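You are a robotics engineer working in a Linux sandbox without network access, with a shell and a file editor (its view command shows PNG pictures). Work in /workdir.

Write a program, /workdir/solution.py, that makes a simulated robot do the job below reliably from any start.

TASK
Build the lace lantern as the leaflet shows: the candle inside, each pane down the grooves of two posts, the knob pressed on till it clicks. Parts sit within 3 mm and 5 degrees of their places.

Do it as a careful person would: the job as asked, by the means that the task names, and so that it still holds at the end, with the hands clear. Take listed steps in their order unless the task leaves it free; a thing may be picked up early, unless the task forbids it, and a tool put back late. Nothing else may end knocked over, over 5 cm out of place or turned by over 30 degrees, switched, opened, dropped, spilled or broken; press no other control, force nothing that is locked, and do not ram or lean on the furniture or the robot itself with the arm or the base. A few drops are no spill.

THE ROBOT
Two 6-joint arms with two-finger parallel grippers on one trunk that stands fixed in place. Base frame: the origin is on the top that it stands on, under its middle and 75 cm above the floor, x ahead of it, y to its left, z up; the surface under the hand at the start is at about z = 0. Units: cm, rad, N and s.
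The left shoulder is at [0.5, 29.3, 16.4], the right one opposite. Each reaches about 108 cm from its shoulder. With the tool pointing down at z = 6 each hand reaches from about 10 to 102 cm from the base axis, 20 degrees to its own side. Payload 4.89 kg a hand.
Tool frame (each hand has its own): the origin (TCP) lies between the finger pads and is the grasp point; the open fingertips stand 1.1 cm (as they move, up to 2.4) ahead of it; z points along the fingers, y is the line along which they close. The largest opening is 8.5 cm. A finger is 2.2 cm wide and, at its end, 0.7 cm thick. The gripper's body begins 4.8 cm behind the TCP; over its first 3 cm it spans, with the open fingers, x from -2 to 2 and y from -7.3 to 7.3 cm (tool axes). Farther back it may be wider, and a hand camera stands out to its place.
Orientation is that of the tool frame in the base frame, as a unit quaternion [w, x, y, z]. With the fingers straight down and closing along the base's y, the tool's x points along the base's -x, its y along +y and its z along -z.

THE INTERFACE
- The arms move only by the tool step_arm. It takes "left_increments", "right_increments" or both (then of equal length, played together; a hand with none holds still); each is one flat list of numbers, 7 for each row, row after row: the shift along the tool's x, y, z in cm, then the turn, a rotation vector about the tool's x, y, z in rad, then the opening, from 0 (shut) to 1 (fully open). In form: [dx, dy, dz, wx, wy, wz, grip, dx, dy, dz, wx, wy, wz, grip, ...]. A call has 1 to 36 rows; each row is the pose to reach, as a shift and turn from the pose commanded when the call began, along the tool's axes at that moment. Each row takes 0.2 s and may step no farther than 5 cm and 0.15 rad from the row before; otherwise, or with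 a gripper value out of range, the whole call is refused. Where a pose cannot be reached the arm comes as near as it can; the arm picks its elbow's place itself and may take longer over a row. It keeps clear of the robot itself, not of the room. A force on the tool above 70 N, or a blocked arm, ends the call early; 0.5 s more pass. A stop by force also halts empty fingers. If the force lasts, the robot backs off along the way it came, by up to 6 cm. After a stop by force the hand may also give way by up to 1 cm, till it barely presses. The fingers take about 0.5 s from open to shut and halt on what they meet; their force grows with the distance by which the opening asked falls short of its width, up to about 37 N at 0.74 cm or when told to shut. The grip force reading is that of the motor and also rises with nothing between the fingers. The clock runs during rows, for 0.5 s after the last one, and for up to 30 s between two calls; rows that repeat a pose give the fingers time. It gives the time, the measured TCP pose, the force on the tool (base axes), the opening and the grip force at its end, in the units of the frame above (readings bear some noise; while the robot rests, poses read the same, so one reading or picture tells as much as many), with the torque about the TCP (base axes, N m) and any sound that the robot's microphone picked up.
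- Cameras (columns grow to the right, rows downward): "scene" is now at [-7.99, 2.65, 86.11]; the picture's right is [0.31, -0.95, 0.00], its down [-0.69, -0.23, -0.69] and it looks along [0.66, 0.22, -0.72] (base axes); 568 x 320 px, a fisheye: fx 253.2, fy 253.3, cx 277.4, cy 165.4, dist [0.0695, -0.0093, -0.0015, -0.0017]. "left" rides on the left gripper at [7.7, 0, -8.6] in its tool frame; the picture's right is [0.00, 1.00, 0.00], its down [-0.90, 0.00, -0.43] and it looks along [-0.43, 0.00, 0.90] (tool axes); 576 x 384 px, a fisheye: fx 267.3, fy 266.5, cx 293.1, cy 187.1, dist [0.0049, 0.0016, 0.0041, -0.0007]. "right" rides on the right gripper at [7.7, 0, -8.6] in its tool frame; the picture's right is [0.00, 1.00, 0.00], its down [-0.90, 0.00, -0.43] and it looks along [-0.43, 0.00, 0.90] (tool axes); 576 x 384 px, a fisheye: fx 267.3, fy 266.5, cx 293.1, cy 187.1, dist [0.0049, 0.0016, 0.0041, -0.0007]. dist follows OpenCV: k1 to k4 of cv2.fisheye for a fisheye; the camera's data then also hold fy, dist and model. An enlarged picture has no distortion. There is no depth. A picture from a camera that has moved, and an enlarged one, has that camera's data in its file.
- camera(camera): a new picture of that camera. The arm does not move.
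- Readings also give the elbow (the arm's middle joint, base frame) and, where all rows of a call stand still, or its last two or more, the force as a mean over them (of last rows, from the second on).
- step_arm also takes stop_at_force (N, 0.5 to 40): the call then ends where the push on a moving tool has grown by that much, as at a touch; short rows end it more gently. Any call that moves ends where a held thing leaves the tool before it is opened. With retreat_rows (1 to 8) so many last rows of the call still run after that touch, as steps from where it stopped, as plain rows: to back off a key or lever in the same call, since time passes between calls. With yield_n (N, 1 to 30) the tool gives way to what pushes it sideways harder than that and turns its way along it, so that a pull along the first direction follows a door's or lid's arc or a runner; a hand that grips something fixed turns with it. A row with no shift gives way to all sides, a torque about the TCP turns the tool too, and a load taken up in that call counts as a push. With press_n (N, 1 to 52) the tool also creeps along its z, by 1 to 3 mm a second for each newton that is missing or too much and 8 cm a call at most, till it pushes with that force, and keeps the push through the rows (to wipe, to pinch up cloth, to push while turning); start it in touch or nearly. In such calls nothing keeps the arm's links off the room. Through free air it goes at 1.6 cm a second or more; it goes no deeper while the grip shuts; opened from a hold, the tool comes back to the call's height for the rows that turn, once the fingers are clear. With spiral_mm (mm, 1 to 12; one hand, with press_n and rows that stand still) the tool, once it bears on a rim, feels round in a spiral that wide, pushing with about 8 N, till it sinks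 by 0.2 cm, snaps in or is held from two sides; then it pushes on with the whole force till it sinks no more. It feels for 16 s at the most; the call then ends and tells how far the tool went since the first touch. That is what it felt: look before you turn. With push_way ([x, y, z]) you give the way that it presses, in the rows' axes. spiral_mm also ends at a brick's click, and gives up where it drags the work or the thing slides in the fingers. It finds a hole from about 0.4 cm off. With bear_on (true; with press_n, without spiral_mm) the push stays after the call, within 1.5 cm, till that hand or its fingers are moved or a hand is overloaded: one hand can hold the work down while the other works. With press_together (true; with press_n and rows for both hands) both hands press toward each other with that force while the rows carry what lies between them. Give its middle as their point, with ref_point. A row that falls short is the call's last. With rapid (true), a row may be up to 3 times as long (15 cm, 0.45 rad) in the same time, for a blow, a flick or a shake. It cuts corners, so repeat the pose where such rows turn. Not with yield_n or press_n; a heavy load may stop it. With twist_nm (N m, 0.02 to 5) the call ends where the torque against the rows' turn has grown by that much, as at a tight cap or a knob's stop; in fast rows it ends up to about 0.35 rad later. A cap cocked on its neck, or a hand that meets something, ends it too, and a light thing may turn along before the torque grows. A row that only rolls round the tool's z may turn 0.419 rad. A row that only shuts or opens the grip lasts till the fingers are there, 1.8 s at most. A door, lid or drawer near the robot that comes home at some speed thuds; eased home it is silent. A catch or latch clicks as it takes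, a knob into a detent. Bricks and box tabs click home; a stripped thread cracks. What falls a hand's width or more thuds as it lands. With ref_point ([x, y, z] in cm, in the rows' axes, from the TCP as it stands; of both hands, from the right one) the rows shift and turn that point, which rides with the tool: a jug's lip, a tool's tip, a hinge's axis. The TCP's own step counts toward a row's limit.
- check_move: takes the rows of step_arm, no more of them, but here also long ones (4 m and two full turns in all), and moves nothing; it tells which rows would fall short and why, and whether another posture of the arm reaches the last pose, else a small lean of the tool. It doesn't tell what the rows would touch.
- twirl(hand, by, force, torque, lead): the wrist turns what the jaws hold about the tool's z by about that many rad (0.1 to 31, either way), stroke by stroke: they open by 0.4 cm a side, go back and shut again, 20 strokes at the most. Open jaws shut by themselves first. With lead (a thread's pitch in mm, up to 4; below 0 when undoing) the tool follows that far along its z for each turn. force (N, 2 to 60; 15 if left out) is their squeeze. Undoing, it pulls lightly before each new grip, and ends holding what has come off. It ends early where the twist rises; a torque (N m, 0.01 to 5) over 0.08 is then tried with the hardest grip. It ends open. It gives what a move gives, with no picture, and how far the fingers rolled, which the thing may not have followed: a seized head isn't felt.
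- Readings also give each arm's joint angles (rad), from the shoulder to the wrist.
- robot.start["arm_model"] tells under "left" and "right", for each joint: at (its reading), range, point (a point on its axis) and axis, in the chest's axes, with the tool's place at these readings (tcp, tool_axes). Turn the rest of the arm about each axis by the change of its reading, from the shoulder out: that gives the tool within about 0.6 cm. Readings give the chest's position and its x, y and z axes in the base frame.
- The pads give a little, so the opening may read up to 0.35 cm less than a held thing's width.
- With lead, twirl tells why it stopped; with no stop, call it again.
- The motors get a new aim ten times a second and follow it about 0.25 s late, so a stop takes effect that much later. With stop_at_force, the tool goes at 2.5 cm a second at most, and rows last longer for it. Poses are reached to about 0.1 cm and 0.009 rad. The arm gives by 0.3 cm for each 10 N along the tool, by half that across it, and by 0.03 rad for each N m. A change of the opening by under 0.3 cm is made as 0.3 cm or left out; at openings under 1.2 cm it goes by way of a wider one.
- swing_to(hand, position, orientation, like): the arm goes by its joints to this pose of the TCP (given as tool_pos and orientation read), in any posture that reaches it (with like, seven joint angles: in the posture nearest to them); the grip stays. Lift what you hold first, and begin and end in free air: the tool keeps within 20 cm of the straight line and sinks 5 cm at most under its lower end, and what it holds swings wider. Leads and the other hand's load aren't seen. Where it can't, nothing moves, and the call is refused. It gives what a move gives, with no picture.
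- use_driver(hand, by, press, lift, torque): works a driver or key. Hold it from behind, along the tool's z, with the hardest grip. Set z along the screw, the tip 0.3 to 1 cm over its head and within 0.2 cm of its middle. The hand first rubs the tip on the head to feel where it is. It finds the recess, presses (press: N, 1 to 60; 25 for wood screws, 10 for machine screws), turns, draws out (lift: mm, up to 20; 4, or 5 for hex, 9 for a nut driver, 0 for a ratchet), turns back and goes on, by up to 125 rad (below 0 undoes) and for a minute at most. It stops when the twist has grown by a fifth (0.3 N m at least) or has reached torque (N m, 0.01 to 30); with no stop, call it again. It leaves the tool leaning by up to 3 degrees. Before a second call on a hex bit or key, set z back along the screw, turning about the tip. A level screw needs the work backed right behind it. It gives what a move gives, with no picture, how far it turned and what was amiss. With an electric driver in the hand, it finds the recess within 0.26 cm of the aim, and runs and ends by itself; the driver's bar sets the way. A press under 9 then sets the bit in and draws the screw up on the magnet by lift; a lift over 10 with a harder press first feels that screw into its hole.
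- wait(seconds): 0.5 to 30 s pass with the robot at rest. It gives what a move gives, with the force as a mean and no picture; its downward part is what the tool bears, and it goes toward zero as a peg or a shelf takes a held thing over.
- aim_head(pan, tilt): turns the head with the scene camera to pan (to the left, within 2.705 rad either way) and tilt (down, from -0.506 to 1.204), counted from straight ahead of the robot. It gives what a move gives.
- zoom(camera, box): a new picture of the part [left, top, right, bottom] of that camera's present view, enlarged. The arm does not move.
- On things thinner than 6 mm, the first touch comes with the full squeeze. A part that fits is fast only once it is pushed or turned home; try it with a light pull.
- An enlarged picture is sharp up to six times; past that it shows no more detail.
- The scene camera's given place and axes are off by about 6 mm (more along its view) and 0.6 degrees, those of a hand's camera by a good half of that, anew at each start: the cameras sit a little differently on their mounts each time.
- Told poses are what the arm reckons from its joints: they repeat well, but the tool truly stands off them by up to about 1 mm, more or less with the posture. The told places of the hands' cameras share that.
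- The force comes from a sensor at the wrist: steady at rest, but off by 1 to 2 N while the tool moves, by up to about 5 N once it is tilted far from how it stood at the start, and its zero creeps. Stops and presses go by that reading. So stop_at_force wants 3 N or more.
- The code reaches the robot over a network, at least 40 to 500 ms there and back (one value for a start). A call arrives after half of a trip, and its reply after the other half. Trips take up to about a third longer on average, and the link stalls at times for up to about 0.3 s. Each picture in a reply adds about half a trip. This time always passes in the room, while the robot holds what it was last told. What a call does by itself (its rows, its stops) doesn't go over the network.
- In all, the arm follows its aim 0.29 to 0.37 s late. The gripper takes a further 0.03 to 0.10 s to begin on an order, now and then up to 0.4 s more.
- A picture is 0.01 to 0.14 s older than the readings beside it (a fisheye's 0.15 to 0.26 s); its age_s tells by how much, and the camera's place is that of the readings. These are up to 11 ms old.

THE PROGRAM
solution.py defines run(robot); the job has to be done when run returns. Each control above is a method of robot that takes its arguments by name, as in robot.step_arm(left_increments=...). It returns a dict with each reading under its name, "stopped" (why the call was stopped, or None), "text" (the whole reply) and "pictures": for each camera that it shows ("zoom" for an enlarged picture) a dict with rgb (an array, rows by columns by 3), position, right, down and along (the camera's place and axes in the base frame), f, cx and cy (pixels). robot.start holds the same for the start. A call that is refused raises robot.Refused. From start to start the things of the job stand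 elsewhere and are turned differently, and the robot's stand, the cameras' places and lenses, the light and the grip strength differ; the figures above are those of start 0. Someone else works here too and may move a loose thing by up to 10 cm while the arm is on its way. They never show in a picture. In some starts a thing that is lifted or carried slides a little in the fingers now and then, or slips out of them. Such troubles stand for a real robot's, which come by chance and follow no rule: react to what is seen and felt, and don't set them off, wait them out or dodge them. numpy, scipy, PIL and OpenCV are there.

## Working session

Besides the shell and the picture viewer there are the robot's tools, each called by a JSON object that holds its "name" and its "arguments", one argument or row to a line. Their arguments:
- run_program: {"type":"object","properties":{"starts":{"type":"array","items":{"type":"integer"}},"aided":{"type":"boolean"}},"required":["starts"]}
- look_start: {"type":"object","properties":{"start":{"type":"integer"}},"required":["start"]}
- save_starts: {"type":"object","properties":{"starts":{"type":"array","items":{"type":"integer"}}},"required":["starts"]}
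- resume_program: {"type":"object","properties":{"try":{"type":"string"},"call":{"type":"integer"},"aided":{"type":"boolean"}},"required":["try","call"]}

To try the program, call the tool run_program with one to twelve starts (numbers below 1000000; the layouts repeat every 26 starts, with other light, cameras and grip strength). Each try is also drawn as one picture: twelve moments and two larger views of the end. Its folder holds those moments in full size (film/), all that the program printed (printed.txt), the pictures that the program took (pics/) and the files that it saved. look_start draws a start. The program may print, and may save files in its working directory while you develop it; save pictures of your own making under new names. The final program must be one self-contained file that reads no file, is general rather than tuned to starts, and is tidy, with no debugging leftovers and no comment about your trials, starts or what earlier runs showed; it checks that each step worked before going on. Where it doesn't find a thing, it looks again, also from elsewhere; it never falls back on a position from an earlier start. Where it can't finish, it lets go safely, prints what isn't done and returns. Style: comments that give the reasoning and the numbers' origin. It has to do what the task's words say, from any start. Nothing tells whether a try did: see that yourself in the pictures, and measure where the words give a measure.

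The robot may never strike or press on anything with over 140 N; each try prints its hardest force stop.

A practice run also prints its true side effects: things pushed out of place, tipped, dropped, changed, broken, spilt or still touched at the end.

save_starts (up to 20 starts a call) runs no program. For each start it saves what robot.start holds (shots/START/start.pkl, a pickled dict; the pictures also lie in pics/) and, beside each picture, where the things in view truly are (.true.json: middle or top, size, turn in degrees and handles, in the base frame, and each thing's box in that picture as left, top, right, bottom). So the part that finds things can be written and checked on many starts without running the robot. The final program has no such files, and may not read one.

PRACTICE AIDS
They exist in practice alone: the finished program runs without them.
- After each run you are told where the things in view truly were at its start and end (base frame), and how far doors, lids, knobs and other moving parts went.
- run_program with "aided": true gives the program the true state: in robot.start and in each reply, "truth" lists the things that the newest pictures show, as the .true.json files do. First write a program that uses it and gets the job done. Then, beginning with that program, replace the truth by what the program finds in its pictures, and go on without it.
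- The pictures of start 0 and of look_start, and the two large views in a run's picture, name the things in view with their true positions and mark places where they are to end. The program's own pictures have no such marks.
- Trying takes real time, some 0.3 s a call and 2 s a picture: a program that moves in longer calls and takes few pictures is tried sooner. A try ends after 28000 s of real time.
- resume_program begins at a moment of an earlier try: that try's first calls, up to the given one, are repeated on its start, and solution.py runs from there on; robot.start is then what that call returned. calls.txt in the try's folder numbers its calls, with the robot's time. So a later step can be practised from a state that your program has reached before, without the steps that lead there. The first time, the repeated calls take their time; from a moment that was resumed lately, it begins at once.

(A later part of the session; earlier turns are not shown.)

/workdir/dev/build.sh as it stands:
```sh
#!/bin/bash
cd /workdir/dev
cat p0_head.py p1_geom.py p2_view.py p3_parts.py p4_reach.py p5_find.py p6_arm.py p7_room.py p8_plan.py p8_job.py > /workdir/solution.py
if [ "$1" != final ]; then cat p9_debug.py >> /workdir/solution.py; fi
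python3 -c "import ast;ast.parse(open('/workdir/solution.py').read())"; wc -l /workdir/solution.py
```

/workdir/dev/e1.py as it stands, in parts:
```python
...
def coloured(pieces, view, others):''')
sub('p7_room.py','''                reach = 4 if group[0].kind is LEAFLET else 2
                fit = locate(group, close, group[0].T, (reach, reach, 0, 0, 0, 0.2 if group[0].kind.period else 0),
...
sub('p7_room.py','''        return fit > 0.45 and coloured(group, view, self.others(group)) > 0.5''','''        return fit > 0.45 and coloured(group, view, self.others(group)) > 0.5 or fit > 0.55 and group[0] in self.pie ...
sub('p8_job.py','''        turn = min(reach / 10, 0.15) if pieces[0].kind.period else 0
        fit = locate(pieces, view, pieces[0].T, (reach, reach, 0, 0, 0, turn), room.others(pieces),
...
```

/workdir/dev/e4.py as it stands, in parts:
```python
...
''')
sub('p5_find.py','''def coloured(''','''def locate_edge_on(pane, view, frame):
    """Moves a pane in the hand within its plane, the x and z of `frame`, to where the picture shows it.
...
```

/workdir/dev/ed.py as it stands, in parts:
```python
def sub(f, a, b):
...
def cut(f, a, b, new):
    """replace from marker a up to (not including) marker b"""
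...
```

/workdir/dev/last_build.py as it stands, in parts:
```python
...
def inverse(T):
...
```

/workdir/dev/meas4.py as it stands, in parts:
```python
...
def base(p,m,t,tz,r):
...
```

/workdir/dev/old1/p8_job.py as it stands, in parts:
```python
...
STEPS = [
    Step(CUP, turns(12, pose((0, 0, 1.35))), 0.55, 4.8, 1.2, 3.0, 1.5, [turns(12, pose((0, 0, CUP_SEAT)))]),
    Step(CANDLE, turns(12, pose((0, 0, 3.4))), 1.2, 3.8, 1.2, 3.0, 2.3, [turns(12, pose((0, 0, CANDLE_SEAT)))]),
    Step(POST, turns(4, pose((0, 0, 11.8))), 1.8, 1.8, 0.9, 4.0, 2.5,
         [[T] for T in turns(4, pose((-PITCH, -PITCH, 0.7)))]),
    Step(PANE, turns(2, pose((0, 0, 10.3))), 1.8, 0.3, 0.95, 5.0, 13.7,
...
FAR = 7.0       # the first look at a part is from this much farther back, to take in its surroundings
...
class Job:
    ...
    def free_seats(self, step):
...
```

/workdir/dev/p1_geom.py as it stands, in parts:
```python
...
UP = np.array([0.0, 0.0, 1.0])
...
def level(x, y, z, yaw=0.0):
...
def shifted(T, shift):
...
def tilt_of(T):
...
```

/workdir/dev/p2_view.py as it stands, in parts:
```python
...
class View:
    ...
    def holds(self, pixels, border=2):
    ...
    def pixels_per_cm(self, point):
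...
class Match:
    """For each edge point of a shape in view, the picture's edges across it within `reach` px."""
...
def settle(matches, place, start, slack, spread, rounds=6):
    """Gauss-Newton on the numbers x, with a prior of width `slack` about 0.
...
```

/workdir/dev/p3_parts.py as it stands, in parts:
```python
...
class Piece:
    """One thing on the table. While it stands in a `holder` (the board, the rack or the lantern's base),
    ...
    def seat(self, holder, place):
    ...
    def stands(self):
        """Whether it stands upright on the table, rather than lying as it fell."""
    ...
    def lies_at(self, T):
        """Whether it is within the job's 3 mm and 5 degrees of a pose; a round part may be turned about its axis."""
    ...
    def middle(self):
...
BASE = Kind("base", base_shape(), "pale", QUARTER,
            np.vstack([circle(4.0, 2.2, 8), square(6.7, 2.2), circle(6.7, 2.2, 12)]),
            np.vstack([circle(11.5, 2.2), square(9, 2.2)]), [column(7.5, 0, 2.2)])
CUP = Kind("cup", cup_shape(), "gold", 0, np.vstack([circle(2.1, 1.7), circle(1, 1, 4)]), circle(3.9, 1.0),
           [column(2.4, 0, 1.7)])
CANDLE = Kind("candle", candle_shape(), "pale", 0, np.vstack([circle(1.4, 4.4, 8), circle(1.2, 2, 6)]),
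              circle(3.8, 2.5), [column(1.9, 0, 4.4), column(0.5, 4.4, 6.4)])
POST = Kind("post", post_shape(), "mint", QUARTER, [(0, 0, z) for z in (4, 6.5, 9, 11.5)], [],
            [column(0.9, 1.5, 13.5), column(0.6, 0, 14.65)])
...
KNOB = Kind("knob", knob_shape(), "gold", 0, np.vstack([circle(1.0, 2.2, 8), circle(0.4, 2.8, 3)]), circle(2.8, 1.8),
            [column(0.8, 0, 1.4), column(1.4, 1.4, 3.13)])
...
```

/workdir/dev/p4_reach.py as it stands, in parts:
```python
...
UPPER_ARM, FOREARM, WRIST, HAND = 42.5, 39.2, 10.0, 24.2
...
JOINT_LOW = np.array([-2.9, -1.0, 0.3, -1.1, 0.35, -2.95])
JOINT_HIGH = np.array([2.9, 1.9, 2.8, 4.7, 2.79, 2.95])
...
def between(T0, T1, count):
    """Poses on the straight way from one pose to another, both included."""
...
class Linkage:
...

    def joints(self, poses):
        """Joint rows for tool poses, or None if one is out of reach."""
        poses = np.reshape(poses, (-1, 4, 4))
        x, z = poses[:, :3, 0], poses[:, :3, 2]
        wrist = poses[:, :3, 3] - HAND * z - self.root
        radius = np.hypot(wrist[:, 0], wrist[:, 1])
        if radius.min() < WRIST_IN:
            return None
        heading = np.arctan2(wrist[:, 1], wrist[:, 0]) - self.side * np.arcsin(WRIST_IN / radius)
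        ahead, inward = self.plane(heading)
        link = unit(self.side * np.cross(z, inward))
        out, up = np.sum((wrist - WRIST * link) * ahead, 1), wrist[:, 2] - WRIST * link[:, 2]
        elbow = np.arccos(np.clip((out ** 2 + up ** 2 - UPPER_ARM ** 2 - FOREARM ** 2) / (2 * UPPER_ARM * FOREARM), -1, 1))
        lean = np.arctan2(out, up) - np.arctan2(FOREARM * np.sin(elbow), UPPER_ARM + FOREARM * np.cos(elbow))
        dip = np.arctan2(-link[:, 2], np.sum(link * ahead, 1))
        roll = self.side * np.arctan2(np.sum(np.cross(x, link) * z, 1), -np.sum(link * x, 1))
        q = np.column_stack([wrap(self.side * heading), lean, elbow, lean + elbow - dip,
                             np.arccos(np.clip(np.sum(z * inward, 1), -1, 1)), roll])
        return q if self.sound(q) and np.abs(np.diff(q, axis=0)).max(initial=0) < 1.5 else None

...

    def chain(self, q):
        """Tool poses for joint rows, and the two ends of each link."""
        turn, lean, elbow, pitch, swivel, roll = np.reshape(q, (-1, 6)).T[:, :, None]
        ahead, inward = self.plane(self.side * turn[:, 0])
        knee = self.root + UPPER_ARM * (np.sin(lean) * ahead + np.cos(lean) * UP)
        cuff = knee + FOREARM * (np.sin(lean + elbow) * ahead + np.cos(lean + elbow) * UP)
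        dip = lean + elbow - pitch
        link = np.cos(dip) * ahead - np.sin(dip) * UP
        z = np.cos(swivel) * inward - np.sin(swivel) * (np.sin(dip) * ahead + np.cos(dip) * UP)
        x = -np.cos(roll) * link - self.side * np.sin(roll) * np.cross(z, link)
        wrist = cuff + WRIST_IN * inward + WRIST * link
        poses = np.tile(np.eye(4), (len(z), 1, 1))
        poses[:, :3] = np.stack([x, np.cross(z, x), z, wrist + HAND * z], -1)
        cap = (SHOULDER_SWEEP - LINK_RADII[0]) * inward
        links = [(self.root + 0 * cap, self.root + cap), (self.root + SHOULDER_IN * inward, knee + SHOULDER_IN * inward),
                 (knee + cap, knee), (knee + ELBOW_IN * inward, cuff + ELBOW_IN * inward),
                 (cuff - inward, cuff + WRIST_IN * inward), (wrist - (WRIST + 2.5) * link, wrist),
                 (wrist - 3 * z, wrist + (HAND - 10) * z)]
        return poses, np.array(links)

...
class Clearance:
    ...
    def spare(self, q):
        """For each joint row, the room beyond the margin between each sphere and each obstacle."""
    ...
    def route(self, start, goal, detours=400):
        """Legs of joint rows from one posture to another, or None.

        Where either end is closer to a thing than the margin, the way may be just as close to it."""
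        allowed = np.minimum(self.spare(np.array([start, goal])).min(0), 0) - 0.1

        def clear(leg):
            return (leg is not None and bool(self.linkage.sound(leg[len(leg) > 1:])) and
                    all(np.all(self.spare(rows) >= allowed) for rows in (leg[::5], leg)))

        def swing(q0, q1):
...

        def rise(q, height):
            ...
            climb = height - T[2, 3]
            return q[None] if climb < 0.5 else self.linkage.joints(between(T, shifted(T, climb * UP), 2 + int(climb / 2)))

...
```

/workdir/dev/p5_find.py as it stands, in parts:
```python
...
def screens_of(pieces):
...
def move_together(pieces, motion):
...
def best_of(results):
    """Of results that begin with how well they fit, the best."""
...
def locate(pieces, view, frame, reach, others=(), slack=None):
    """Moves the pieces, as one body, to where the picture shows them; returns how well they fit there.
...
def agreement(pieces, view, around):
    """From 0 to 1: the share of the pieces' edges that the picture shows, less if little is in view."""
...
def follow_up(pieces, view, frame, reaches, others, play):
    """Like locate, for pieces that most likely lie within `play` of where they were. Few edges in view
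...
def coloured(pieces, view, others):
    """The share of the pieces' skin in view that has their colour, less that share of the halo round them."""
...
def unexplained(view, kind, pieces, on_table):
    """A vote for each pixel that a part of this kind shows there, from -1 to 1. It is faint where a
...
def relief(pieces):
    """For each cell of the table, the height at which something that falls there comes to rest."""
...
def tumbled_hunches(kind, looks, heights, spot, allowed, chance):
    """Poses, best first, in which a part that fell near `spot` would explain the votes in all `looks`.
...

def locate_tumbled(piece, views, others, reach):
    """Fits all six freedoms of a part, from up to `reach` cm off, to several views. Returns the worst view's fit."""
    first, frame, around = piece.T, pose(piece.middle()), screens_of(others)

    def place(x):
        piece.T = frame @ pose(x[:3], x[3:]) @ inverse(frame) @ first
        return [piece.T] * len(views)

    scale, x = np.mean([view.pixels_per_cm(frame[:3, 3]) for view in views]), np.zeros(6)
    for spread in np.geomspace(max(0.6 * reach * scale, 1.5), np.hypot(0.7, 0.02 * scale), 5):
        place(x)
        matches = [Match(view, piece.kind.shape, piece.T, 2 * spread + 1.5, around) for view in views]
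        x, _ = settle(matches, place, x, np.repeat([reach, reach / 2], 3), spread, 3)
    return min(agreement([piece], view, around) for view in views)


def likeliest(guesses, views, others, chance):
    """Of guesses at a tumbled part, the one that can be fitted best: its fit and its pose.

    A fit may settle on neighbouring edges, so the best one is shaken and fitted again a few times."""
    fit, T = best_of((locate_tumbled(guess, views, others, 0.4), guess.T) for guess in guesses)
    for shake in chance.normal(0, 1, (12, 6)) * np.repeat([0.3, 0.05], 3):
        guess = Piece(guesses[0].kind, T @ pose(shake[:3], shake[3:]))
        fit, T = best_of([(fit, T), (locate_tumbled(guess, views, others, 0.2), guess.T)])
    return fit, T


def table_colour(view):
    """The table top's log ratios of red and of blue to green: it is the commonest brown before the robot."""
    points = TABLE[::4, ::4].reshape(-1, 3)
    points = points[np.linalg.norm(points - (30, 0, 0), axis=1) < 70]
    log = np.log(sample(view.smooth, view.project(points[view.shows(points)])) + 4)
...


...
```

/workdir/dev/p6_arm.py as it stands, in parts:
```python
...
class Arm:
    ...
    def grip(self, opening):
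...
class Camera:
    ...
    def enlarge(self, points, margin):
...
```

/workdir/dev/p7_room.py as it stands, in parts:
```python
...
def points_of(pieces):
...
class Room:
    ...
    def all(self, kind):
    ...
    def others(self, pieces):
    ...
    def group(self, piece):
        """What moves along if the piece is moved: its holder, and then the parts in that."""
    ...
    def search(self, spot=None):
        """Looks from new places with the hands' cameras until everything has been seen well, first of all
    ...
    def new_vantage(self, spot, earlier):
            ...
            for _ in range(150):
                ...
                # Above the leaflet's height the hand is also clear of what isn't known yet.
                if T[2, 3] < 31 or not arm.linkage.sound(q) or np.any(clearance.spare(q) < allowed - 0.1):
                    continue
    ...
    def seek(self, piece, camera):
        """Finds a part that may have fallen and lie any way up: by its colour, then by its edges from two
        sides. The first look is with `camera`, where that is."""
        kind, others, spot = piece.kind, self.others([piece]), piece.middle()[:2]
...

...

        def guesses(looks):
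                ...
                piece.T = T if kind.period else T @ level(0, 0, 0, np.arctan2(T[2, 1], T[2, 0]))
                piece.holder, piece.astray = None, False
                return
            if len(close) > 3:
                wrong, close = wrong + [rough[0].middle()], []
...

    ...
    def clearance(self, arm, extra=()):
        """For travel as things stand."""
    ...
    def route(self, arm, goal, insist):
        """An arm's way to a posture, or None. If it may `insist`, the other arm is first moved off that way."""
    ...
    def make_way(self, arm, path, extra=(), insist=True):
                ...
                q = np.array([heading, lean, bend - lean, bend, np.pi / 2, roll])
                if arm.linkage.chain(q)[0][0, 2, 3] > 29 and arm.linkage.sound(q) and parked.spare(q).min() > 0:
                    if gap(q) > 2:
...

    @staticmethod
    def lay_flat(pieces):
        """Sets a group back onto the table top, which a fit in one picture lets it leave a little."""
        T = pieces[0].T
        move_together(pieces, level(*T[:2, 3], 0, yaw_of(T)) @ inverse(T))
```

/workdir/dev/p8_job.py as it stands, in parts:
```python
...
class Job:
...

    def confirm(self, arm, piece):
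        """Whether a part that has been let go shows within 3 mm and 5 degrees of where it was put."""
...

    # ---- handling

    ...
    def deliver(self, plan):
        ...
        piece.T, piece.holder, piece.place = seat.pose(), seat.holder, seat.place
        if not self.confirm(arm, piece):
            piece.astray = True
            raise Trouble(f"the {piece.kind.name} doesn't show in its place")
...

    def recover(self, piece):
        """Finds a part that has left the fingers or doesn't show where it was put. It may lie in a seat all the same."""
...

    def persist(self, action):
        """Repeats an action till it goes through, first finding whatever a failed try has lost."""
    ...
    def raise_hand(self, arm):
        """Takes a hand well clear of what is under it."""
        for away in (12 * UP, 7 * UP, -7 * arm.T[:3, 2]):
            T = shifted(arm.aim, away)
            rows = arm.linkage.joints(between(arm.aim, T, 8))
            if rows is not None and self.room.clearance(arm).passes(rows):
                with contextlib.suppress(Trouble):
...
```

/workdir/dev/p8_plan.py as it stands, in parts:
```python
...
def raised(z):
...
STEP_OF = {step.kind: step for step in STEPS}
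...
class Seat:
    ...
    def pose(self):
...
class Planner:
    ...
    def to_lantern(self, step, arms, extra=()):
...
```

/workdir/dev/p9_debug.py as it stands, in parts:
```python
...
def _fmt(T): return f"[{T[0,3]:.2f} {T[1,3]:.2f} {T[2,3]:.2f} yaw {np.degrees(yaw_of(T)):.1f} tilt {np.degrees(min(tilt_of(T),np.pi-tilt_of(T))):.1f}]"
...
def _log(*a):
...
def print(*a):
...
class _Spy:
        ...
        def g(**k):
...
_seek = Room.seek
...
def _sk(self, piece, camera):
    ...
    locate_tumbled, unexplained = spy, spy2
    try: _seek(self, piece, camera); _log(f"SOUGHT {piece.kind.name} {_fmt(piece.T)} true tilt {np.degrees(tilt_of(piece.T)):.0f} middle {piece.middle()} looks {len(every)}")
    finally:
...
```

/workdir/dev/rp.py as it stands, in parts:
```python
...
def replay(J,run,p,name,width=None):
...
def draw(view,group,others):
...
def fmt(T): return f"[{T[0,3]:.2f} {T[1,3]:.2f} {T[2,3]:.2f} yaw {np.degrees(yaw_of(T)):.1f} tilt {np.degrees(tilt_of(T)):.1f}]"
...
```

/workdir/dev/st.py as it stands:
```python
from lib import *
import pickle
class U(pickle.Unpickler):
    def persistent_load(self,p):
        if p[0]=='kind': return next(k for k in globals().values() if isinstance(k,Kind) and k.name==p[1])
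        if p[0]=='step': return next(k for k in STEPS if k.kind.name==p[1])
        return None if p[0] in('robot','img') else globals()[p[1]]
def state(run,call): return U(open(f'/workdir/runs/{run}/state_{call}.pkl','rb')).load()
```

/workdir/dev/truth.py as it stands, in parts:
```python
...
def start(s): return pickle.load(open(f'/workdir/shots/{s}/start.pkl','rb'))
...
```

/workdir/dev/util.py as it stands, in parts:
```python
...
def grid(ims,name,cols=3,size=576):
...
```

```bash
cd /workdir/dev; cat > /tmp/e.py <<'E'
from ed import *
sub('p4_reach.py','''    def joints(self, poses):
        """Joint rows for tool poses, or None if one is out of reach."""''','''    def joints(self, poses, least=0.0):
        """Joint rows for tool poses, or None if one is out of reach or has less leeway than `least`."""''')
sub('p4_reach.py','''        return q if self.sound(q) and np.abs''','''        return q if self.leeway(q) > least and np.abs''')
cut('p4_reach.py','''    @staticmethod
    def sound(q):''','''    def chain(self, q):''','''    @staticmethod
    def leeway(q):
        """About how many rad joint rows keep within their ranges, and the wrist 10 cm ahead of the shoulder's
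        axis: over that axis, the controller may flip the arm into another posture."""
        _, lean, elbow, pitch = np.reshape(q, (-1, 6)).T[:4]
        ahead = UPPER_ARM * np.sin(lean) + FOREARM * np.sin(lean + elbow) + WRIST * np.cos(lean + elbow - pitch)
        return min(np.min(q - JOINT_LOW), np.min(JOINT_HIGH - q), (ahead.min() - 10) / UPPER_ARM)

    def retreat(self, q, T):
        """Joint rows on the straight way from a posture to a pose, or None. They may use up a little of the reserve."""
        (here,), _ = self.chain(q)
        count = 2 + int(np.linalg.norm((T - here)[:3, 3]) / 2)
        return self.joints(between(here, T, count), min(self.leeway(q), 0) - 0.05)

''')
sub('p4_reach.py','''        allowed = np.minimum(self.spare(np.array([start, goal])).min(0), 0) - 0.1

        def clear(leg):
            return (leg is not None and bool(self.linkage.sound(leg[len(leg) > 1:])) and
''','''        allowed = np.minimum(self.spare(np.array([start, goal])).min(0), 0) - 0.1
        least = min(self.linkage.leeway(start), 0) - 0.05

        def clear(leg):
            return (leg is not None and self.linkage.leeway(leg) > least and
''')
sub('p4_reach.py','''self.linkage.joints(between(T, shifted(T, climb * UP), 2 + int(climb / 2)))''','''self.linkage.retreat(q, shifted(T, climb * UP))''')
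sub('p7_room.py','not arm.linkage.sound(q) or','arm.linkage.leeway(q) < 0 or')
sub('p7_room.py','and arm.linkage.sound(q) and','and arm.linkage.leeway(q) > 0 and')
sub('p8_job.py','''            T = shifted(arm.aim, away)
            rows = arm.linkage.joints(between(arm.aim, T, 8))
''','''            rows = arm.linkage.retreat(arm.q, shifted(arm.aim, away))
''')
E
cat ed.py; cp /tmp/e.py e1.py; python3 e1.py; grep -n "sound(" p*.py; cat > t_x.py <<'E'
exec(open('/workdir/dev/st.py').read())
J=state('027_start57','204'); R=J.room; arm=R.arms[0]
for plan in J.planner.failed[:3]+[J.planner.to_lantern(STEPS[2],[arm])]:
    T=plan.piece.T@plan.grasp.T@raised(-plan.grasp.back-FAR); 
    if plan.arm is arm: print(R.clearance(arm).route(arm.q,arm.linkage.joints(T)[0]) is not None)
E
python3 t_x.py; python3 t_sk.py 027_start50/seek_54.pkl 027_start51/seek_66.pkl 027_start55/seek_67.pkl 027_start57/seek_88.pkl 027_start59/seek_77.pkl 027_start52/seek_52.pkl
```

```text
def sub(f, a, b):
    f='/workdir/dev/'+f; s=open(f).read(); assert s.count(a)==1, (f,a,s.count(a)); open(f,'w').write(s.replace(a,b))
def cut(f, a, b, new):
    """replace from marker a up to (not including) marker b"""
    f='/workdir/dev/'+f; s=open(f).read(); assert s.count(a)==1,(f,a,s.count(a)); i=s.index(a); j=s.index(b,i+1) if b else len(s); open(f,'w').write(s[:i]+new+s[j:])
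True
True
027_start50/seek_54.pkl 30 0.51 [8.78 8.88 0.34 yaw 78.0 tilt 5.4] [8.759 8.958 1.182] 1.0s
027_start51/seek_66.pkl 30 0.46 [23.67 -4.24 3.42 yaw -32.9 tilt 166.5] [23.468 -4.215  2.596] 1.0s
027_start55/seek_67.pkl 30 0.54 [8.06 -15.88 3.47 yaw -32.5 tilt 173.5] [  8.042 -15.787   2.627] 1.0s
027_start57/seek_88.pkl 30 0.54 [34.26 -14.87 3.56 yaw 11.6 tilt 174.0] [ 34.195 -14.803   2.711] 0.9s
027_start59/seek_77.pkl 30 0.51 [22.17 14.52 3.80 yaw -71.6 tilt 177.4] [22.195 14.485  2.952] 0.9s
027_start52/seek_52.pkl 30 0.44 [29.87 -4.90 3.41 yaw -150.6 tilt 173.8] [29.792 -4.946  2.561] 0.9s
```

View /workdir/pics/m1.png

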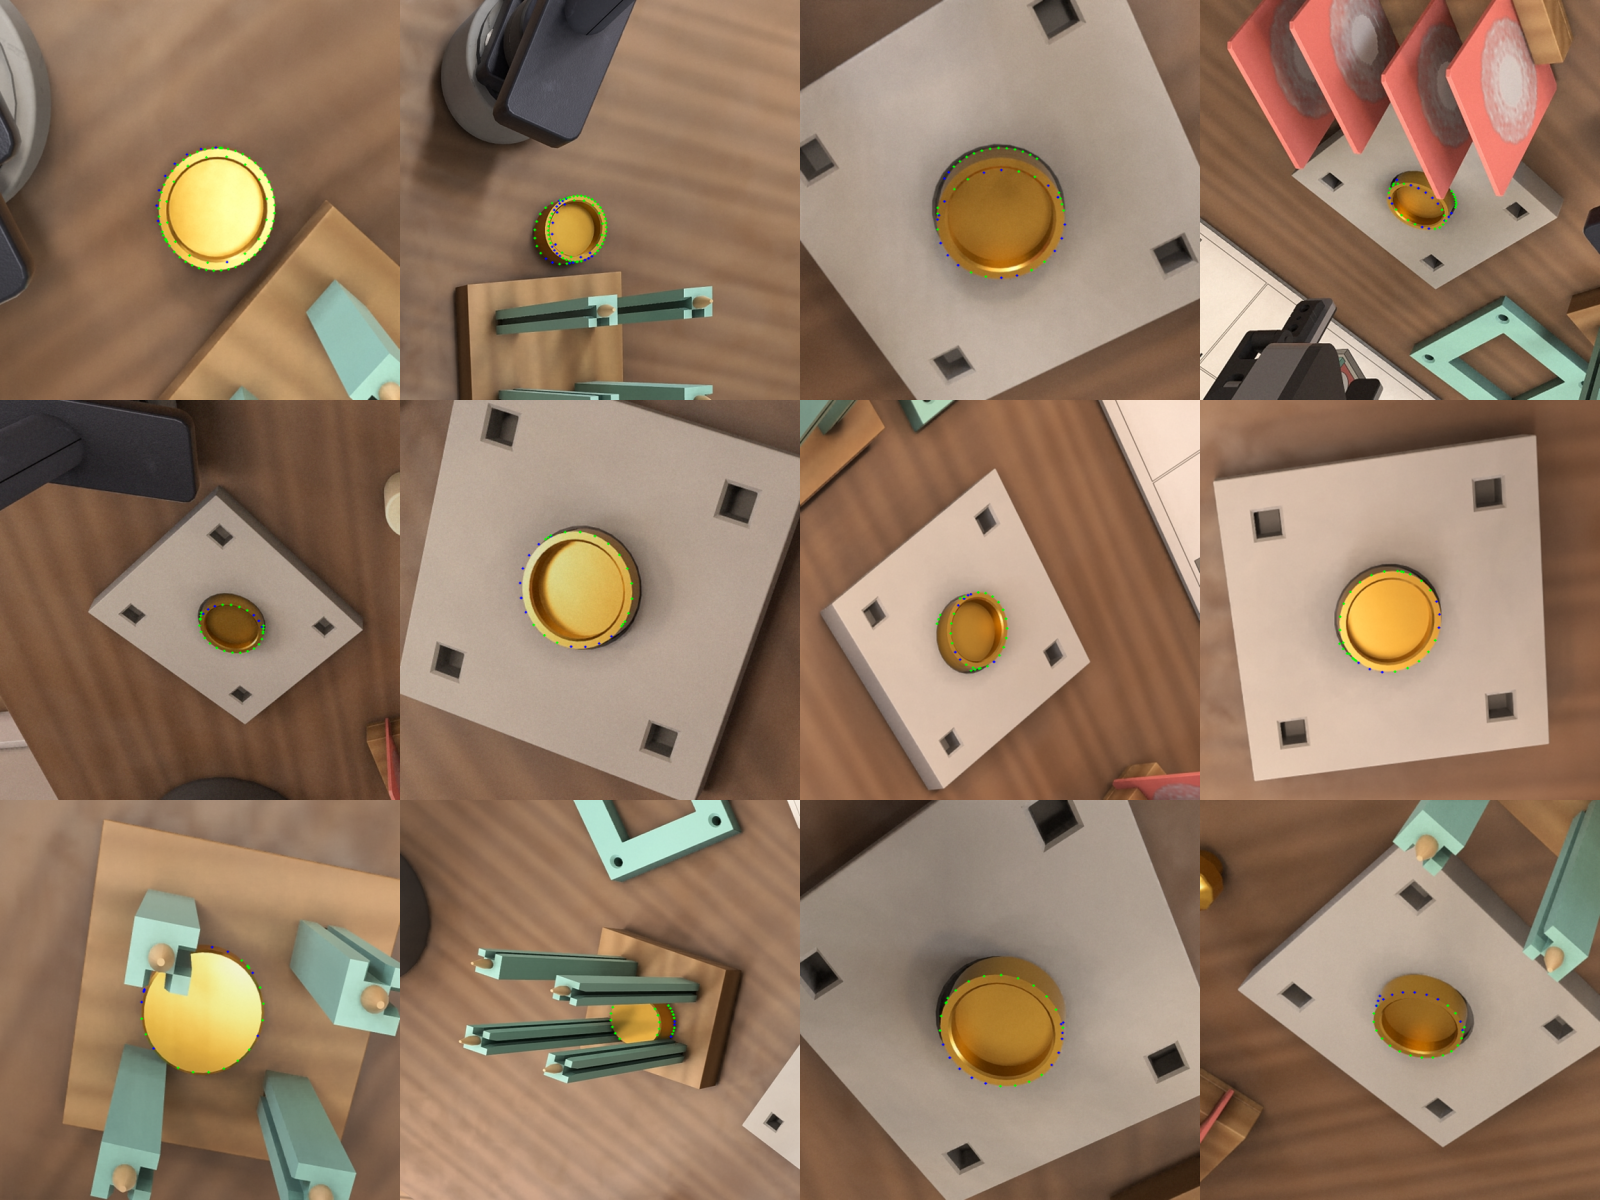

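```bash
cd /workdir/dev; cat > e1.py <<'E'
from ed import *
cut('p5_find.py','def locate_tumbled(','def likeliest(','''def locate_tumbled(piece, views, others, reach):
    """Fits all six freedoms of a part, from up to `reach` cm off, to several views. Returns the worst view's fit.

    Views from different postures disagree by some 2 mm, so all but the last may see it a little aside."""
    first, frame, around = piece.T, pose(piece.middle()), screens_of(others)
    slack = np.repeat([reach, reach / 2] + [0.15] * (len(views) - 1) + [0], 3)

    def place(x):
        piece.T = frame @ pose(x[:3], x[3:6]) @ inverse(frame) @ first
        return [shifted(piece.T, aside) for aside in x[6:].reshape(-1, 3)]

    scale, x = np.mean([view.pixels_per_cm(frame[:3, 3]) for view in views]), np.zeros(len(slack))
    for spread in np.geomspace(max(0.6 * reach * scale, 1.5), np.hypot(0.7, 0.02 * scale), 5):
        matches = [Match(view, piece.kind.shape, T, 2 * spread + 1.5, around) for view, T in zip(views, place(x))]
        x, _ = settle(matches, place, x, slack, spread, 3)
    return min(agreement([Piece(piece.kind, T)], view, around) for view, T in zip(views, place(x)))


''')
E
python3 e1.py; cat > t_sk.py <<'E'
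exec(open('/workdir/dev/rp.py').read())
import sys
def load(f):
    room,piece,lost,views=U(open('/workdir/runs/'+f,'rb')).load()
    for v in views: v.smooth=cv2.GaussianBlur(v.rgb.astype(np.float32),(0,0),0.8)
    return room,piece,lost,views
if __name__=='__main__':
  ims=[]
  for f in sys.argv[1:]:
    room,piece,lost,views=load(f); kind=piece.kind; others=room.others([piece])
    close=[v for v in views if v.fisheye is None][-2:]
    looks=[(v,unexplained(v,kind,others,room.area)) for v in close]
    H=tumbled_hunches(kind,looks,relief(others),piece.middle()[:2],room.area,np.random.default_rng(0))
    for name,test in (('up',lambda T:tilt_of(T)<0.8),('rest',lambda T:tilt_of(T)>=0.8),('all',lambda T:True)):
        G=[Piece(kind,T) for T in H if test(T)]
        if not G: continue
        t=time.time(); fit,T=likeliest(G,close,others,np.random.default_rng(0)); g=Piece(kind,T); print(f,name,len(G),f'{fit:.2f}',fmt(T),g.middle(),f'{time.time()-t:.1f}s')
    ims+=[draw(v,[g],others) for v in close]
  grid(ims,'m1',4,400)
E
python3 t_sk.py 027_start50/seek_54.pkl 027_start51/seek_66.pkl 027_start55/seek_67.pkl 027_start57/seek_88.pkl 027_start59/seek_77.pkl 027_start52/seek_52.pkl
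```

```text
027_start50/seek_54.pkl up 10 0.73 [8.67 9.04 0.05 yaw 48.0 tilt 0.4] [8.668 9.034 0.896] 0.6s
027_start50/seek_54.pkl rest 20 0.54 [8.69 8.95 2.09 yaw -79.6 tilt 174.0] [8.763 8.897 1.247] 0.8s
027_start50/seek_54.pkl all 30 0.73 [8.67 9.04 0.05 yaw 48.0 tilt 0.4] [8.668 9.034 0.896] 1.0s
027_start51/seek_66.pkl up 10 0.66 [23.57 -4.21 1.74 yaw 11.1 tilt 0.2] [23.571 -4.212  2.587] 0.6s
027_start51/seek_66.pkl rest 20 0.66 [23.47 -4.28 3.55 yaw -128.0 tilt 179.5] [23.462 -4.275  2.697] 0.7s
027_start51/seek_66.pkl all 30 0.66 [23.57 -4.21 1.74 yaw 11.1 tilt 0.2] [23.571 -4.212  2.587] 1.1s
027_start55/seek_67.pkl up 10 0.56 [8.02 -15.91 1.60 yaw 55.9 tilt 0.3] [  8.023 -15.911   2.446] 0.6s
027_start55/seek_67.pkl rest 20 0.54 [7.92 -15.96 3.63 yaw 117.2 tilt 167.9] [  8.085 -15.89    2.796] 0.8s
027_start55/seek_67.pkl all 30 0.56 [8.02 -15.91 1.60 yaw 55.9 tilt 0.3] [  8.023 -15.911   2.446] 1.0s
027_start57/seek_88.pkl up 10 0.66 [34.25 -14.87 1.82 yaw -21.9 tilt 0.6] [ 34.257 -14.878   2.673] 0.6s
027_start57/seek_88.pkl rest 20 0.69 [34.24 -14.91 3.40 yaw 85.2 tilt 179.8] [ 34.242 -14.907   2.551] 0.7s
027_start57/seek_88.pkl all 30 0.69 [34.24 -14.91 3.40 yaw 85.2 tilt 179.8] [ 34.242 -14.907   2.551] 1.0s
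027_start59/seek_77.pkl up 10 0.42 [22.25 14.43 2.15 yaw -123.6 tilt 2.8] [22.224 14.461  2.998] 0.5s
027_start59/seek_77.pkl rest 20 0.53 [22.18 14.55 3.78 yaw -69.0 tilt 177.5] [22.193 14.521  2.93 ] 0.7s
027_start59/seek_77.pkl all 30 0.53 [22.18 14.55 3.78 yaw -69.0 tilt 177.5] [22.193 14.521  2.93 ] 1.0s
027_start52/seek_52.pkl up 10 0.60 [29.64 -4.94 1.84 yaw -45.2 tilt 7.9] [29.742 -4.882  2.683] 0.6s
027_start52/seek_52.pkl rest 20 0.58 [29.88 -4.85 3.48 yaw 13.3 tilt 172.2] [29.776 -4.903  2.639] 0.8s
027_start52/seek_52.pkl all 30 0.60 [29.64 -4.94 1.84 yaw -45.2 tilt 7.9] [29.742 -4.882  2.683] 1.1s
```

```bash
cd /workdir/dev; cat > e1.py <<'E'
from ed import *
cut('p5_find.py','def likeliest(','def table_colour(','''def likeliest(guesses, views, others, chance):
    """Of guesses at a tumbled part, the one that can be fitted best: its fit and its pose.

    A fit may settle on neighbouring edges, so the best one is shaken and fitted again a few times.
    Upside down, the cup has no edge that it doesn't have upright, so upright poses get a head start."""
    def rated(guess, reach):
        return locate_tumbled(guess, views, others, reach) + 0.06 * (tilt_of(guess.T) < 0.6), guess.T

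    fit, T = best_of(rated(guess, 0.4) for guess in guesses)
    for shake in chance.normal(0, 1, (12, 6)) * np.repeat([0.3, 0.05], 3):
        fit, T = best_of([(fit, T), rated(Piece(guesses[0].kind, T @ pose(shake[:3], shake[3:])), 0.2)])
    return fit, T


''')
E
python3 e1.py; cat rp.py; cat t_pn.py | head -30; grep -h "confirm" ../runs/02[3-7]*/log.txt | awk '{k=$4; n[k]++; s[k]+=$6; if(!(k in m)||$6<m[k])m[k]=$6; if($7!="True")f[k]++} END{for(k in n)print k,n[k],s[k]/n[k],m[k],f[k]}'
```

```text
exec(open('/workdir/dev/st.py').read())
import glob,re
def pics(run): return sorted(glob.glob(f'/workdir/runs/{run}/pics/*.png'),key=lambda f:int(f.split('/')[-1].split('_')[0]))[3:]
def replay(J,run,p,name,width=None):
    arm=[a for a in J.room.arms if a.name==name][0]; pic=loadpic(pics(run)[p-1])
    arm.T=View(pic).told@inverse(arm.camera.in_tool); q=arm.linkage.joints(arm.T)
    if q is not None: arm.q=q[0]
    if width: arm.width=width
    return arm,arm.camera.dress(pic)
def draw(view,group,others):
    im=view.rgb[:,:,::-1].copy()
    for m,p in zip(matches_of(group,view,3,screens_of(others)),group):
        for u,w in zip(m.pixels,m.misfit(p.T,1.5)[1]): cv2.circle(im,(int(u[0]*8),int(u[1]*8)),10,(0,255,0) if w>0.3 else (255,0,0),-1,cv2.LINE_AA,3)
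    return im
def fmt(T): return f"[{T[0,3]:.2f} {T[1,3]:.2f} {T[2,3]:.2f} yaw {np.degrees(yaw_of(T)):.1f} tilt {np.degrees(tilt_of(T)):.1f}]"
def pane_looks(run):
    """(state call, arm, picture of the rack look, picture of the close look)"""
    out=[];st=None
    for l in open(f'/workdir/runs/{run}/log.txt'):
        m=re.search(r' c(\d+) STATE',l)
        if m: st=int(m[1]); first=None
        m=re.search(r'fetch pane (\w+)',l)
        if m: name=m[1]
        m=re.search(r'anding#\d+ p(\d+) pane rack',l)
        if m and st: first=int(m[1])
        m=re.search(r'stored#\d+ p(\d+) panex1 fit ([\d.]+).*-> \[(\S+) (\S+)',l)
        if m and st and first: out.append((st,name,first,int(m[1]),float(m[2]),np.array([float(m[3]),float(m[4])])))
    return out
exec(open('/workdir/dev/rp.py').read())
import sys
ims=[]
for run in sys.argv[1:]:
    carry_over=None
    for st,name,p1,p2,f0,xy in pane_looks(run):
        J=state(run,st); R=J.room; rack=R.all(RACK)[0]; g=R.group(rack)
        t=time.time()
        arm,v=replay(J,run,p1,name,2.0); f1=locate_standing(g,v,3.0,R.others(g)); R.lay_flat(g); ims.append(draw(v,g,R.others(g))); t=time.time()-t
        arm,v=replay(J,run,p2,name,2.0); pane=min(g[1:],key=lambda p:abs(carry(inverse(p.T),arm.T[:3,3])[1])); b=pane.T
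        f2=locate_stored(pane,v,R.others([pane])); ims.append(draw(v,[pane],R.others([pane])))
        print(run,st,f'rack {f1:.2f} {fmt(rack.T)} {t:.1f}s | pane {f2:.2f} (was {f0}) moved {(inverse(b)@pane.T)[:3,3]} {fmt(pane.T)} mid {pane.middle()[:2]} vs old {pane.T[:2,3]-xy}')
grid(ims[:12],'m1',4,400)
frame 26 0.739231 0.65 8
candle 32 0.695937 0.57 10
knob 17 0.624118 0.50 8
cup 38 0.693421 0.58 11
roof 22 0.711364 0.54 9
post 124 0.71621 0.60 40
pane 120 0.76475 0.33 36
```

```bash
cd /workdir/dev; grep -H "confirm" ../runs/02[3-7]*/log.txt | grep -v True | grep False | cut -c1-150; grep -H "confirm pane" ../runs/02[3-7]*/log.txt | awk '$7<0.5' | cut -c1-170
cat > t_x.py <<'E'
exec(open('/workdir/dev/rp.py').read())
# empty seats: how well does the part fit there?
res={}
for f in sorted(glob.glob('/workdir/runs/02[5-7]*/log.txt')):
    run=f.split('/')[-2]; st=None
    for l in open(f):
        m=re.search(r' c(\d+) STATE (\w+)',l)
        if m: st=int(m[1])
        m=re.search(r'deliver (\w+) (\w+) to base',l)
        if m: kind,name,first=m[1],m[2],True
        m=re.search(r'locate#\d+ p(\d+) basex(\d+) fit.*-> \[(\S+) (\S+) \S+ yaw (\S+)',l)
        if m and st and m[2] in '2 3'.split():
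            J=state(run,st); R=J.room; base=R.all(BASE)[0]; g=R.group(base)
            move_together(g,level(float(m[3]),float(m[4]),0,np.radians(float(m[5])))@inverse(base.T))
            arm,v=replay(J,run,int(m[1]),name,6)
            here=[CUP,CANDLE][int(m[2])-2]; p=R.all(here)[0]; p.seat(base,STEP_OF[here].seats[0])
            for k in {CUP:[CUP,CANDLE,POST],CANDLE:[CANDLE,POST]}[here]:
                q=R.all(k)[0]; keep=q.T; q.T=meant=base.T@STEP_OF[k].seats[0]
                fit=locate([q],v,pose(q.middle()),np.zeros(6),R.others([q]),(0.15,0.15,0.15,0.03,0.03,0))
                res.setdefault((here.name,k.name),[]).append((round(fit,2),q.lies_at(meant))); q.T=keep
for k,v in res.items(): print(k,len(v),sorted(v)[:2],sorted(v)[-3:])
E
python3 t_x.py
```

```text
../runs/023_start13/log.txt: 382.6 c242    confirm pane fit 0.40 off [0.   0.   0.03] turn 0.010
../runs/023_start15/log.txt: 402.8 c256    confirm pane fit 0.33 off [ 0.01 -0.01 -0.01] turn 0.013
../runs/025_start40/log.txt: 368.8 c227    confirm pane fit 0.36 True
('cup', 'cup') 26 [(np.float64(0.38), np.True_), (np.float64(0.58), np.True_)] [(np.float64(0.77), np.True_), (np.float64(0.78), np.True_), (np.float64(0.84), np.True_)]
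('cup', 'candle') 26 [(np.float64(0.06), np.True_), (np.float64(0.08), np.True_)] [(np.float64(0.24), np.True_), (np.float64(0.3), np.True_), (np.float64(0.83), np.True_)]
('cup', 'post') 26 [(np.float64(0.0), np.True_), (np.float64(0.01), np.True_)] [(np.float64(0.23), np.True_), (np.float64(0.23), np.True_), (np.float64(0.24), np.True_)]
('candle', 'candle') 22 [(np.float64(0.56), np.True_), (np.float64(0.64), np.True_)] [(np.float64(0.74), np.True_), (np.float64(0.74), np.True_), (np.float64(0.78), np.True_)]
('candle', 'post') 22 [(np.float64(0.0), np.True_), (np.float64(0.06), np.True_)] [(np.float64(0.17), np.True_), (np.float64(0.17), np.True_), (np.float64(0.18), np.True_)]
```

```bash
cd /workdir/dev; grep -B2 "confirm pane fit 0.36" ../runs/025_start40/log.txt | cut -c1-170;  grep -B2 "confirm pane fit 0.33" ../runs/023_start15/log.txt | cut -c1-170; grep -h "confirm pane" ../runs/02[5-7]*/log.txt | awk '{print $6}' | sort -n | head -8 | tr '\n' ' '; cat L.sh
```

```text
 368.8 c227   locate#100 p74 basex8 fit 0.57 col 0.73 d [-0.04 -0.04  0.  ] [0. 0. 0.] -> [30.45 -11.34 0.00 yaw 11.2 tilt 0.0]
 368.8 c227   locate#101 p74 panex1 fit 0.36 col 0.83 d [0. 0. 0.] [  0.   1. -11.] -> [35.55 -10.33 2.20 yaw 100.6 tilt 0.1]
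 368.8 c227    confirm pane fit 0.36 True
 402.8 c256   locate#96 p75 basex11 fit 0.31 col 0.44 d [ 0.01 -0.    0.  ] [ 0.  0. -6.] -> [15.91 -14.05 0.00 yaw 48.9 tilt 0.0]
 402.8 c256   locate#97 p75 panex1 fit 0.33 col 0.16 d [ 0.01 -0.01 -0.01] [  3.   4. -12.] -> [11.99 -10.63 2.19 yaw 48.2 tilt 0.3]
 402.8 c256    confirm pane fit 0.33 off [ 0.01 -0.01 -0.01] turn 0.013
0.36 0.56 0.58 0.62 0.63 0.64 0.66 0.67 #!/bin/bash
# L.sh run cols size n n n
d=$(ls -d /workdir/runs/$1*); c=$2; s=$3; shift 3
python3 /workdir/dev/mont.py m1 $c $s 0 $(for n in "$@"; do printf "$d/L%03d.jpg " $n; done)
```

```bash
cd /workdir/dev; python3 mont.py m1 2 600 0 ../runs/025_start40/L101.jpg ../runs/023_start15/L097.jpg
```

```text
(no output)
```

View /workdir/pics/m1.png

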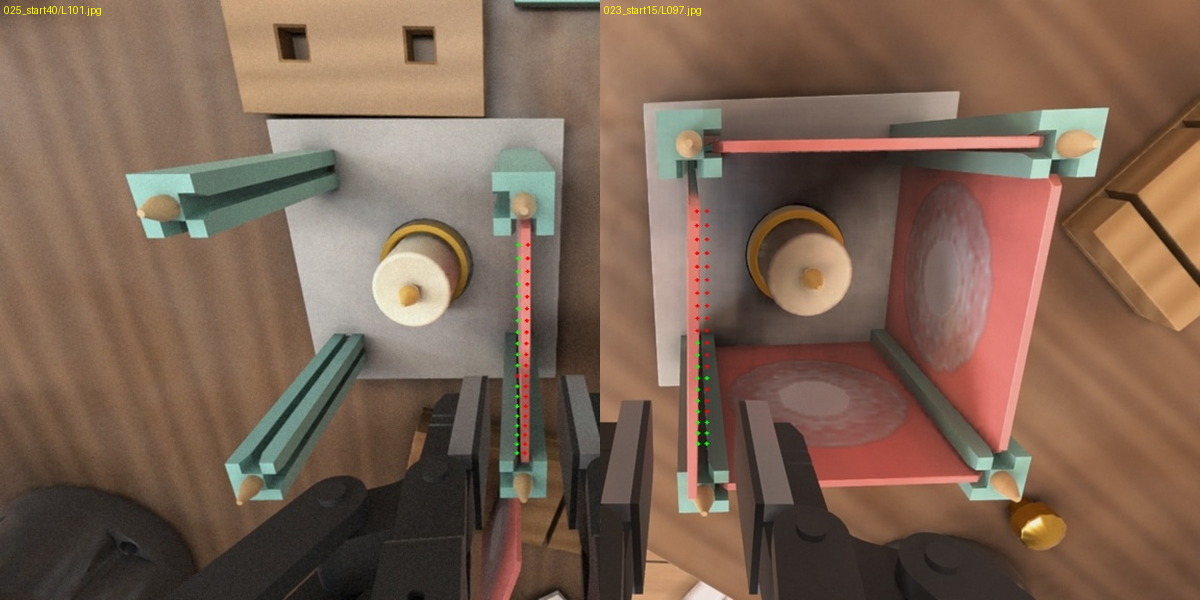

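```bash
cd /workdir/dev; cat > e1.py <<'E'
from ed import *
cut('p8_job.py','    def confirm(','    # ---- handling','''    def confirm(self, arm, piece, least):
        """Whether a part shows, with a fit over `least`, within 3 mm and 5 degrees of where it is entered."""
        room, group = self.room, self.room.group(piece)
        view = arm.camera.enlarge(points_of(group), 1.0)
        if piece.holder:
            follow_up(group, view, group[0].T, [(0.4, 0.4, 0, 0, 0, 0.02)], room.others(group), (0.2, 0.2, 0, 0, 0, 0.01))
        meant, play = piece.T, (0.15, 0.15, 0.15, 0.03, 0.03, 0.05 if piece.kind.period else 0)
        fit = follow_up([piece], view, pose(piece.middle()), [(0.2, 0.2, 0, 0, 0, 0)], room.others([piece]), play)
        there, piece.T = piece.lies_at(meant), meant
        print(f"   confirm {piece.kind.name} fit {fit:.2f} {there} col {coloured([piece], view, room.others([piece])):.2f}")
        # From straight above, the rim of the cup's empty seat has much the same outline as the cup.
        return fit > least and there and (piece.kind is not CUP or coloured([piece], view, room.others([piece])) > 0.2)

''')
sub('p8_job.py','''        if not self.confirm(arm, piece):
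''','''        # The knob's click has told more than a picture could.
        if not (piece.kind is KNOB and seat.holder or self.confirm(arm, piece, 0.35)):
''')
cut('p8_job.py','    def recover(','    def persist(','''    def in_seat(self, arm, piece):
        """Whether a lost part shows in the free seat nearest to where it was last seen; if so, it is entered there."""
        lost, holders = piece.T, [p for p in self.room.pieces if p.kind is BASE or p.kind.holds[0] is piece.kind]
        seats = [seat for holder in holders for seat in self.planner.free_seats(STEP_OF[piece.kind], holder)]
        seat = min(seats, key=lambda seat: np.linalg.norm((seat.pose() - lost)[:2]))
        # Only a knob that has clicked is fast, so that one is always put on again.
        if piece.kind is not KNOB and np.linalg.norm((seat.pose() - lost)[:2, 3]) < 4:
            piece.seat(seat.holder, seat.place)
            # Empty seats fit by up to 0.35, and here no touch has told that the part is home.
            if self.confirm(arm, piece, 0.45):
                return True
        piece.T, piece.holder = lost, None
        return False

    def recover(self, piece):
        """Finds a part that has left the fingers or doesn't show where it was put. It may lie in a seat all the same."""
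        room = self.room
        arm = min(room.arms, key=lambda arm: np.linalg.norm(arm.T[:3, 3] - piece.middle()))
        if not arm.load:
            self.raise_hand(arm)
            arm.grip(STEP_OF[piece.kind].opening)
        piece.holder = None
        if not self.in_seat(arm, piece):
            arm = room.seek(piece, arm.camera).arm
            if piece.stands():
                room.lay_flat([piece])
            self.in_seat(arm, piece)
        piece.astray = False

''')
sub('p7_room.py','''                piece.holder, piece.astray = None, False
                return
''','''                return camera
''')
sub('p7_room.py','''sides. The first look is with `camera`, where that is."""''','''sides. The first look is with `camera`, where that is. Returns the camera that had the last look."""''')
sub('p9_debug.py','try: _seek(self, piece, camera); _log(f"SOUGHT {piece.kind.name} {_fmt(piece.T)} true tilt {np.degrees(tilt_of(piece.T)):.0f} middle {piece.middle()} looks {len(every)}")','try: c = _seek(self, piece, camera); _log(f"SOUGHT {piece.kind.name} {_fmt(piece.T)} true tilt {np.degrees(tilt_of(piece.T)):.0f} middle {piece.middle()} looks {len(every)}"); return c')
E
python3 e1.py; ./build.sh; ls drop.txt
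```

```text
2515 /workdir/solution.pyls: cannot access 'drop.txt': No such file or directory
```

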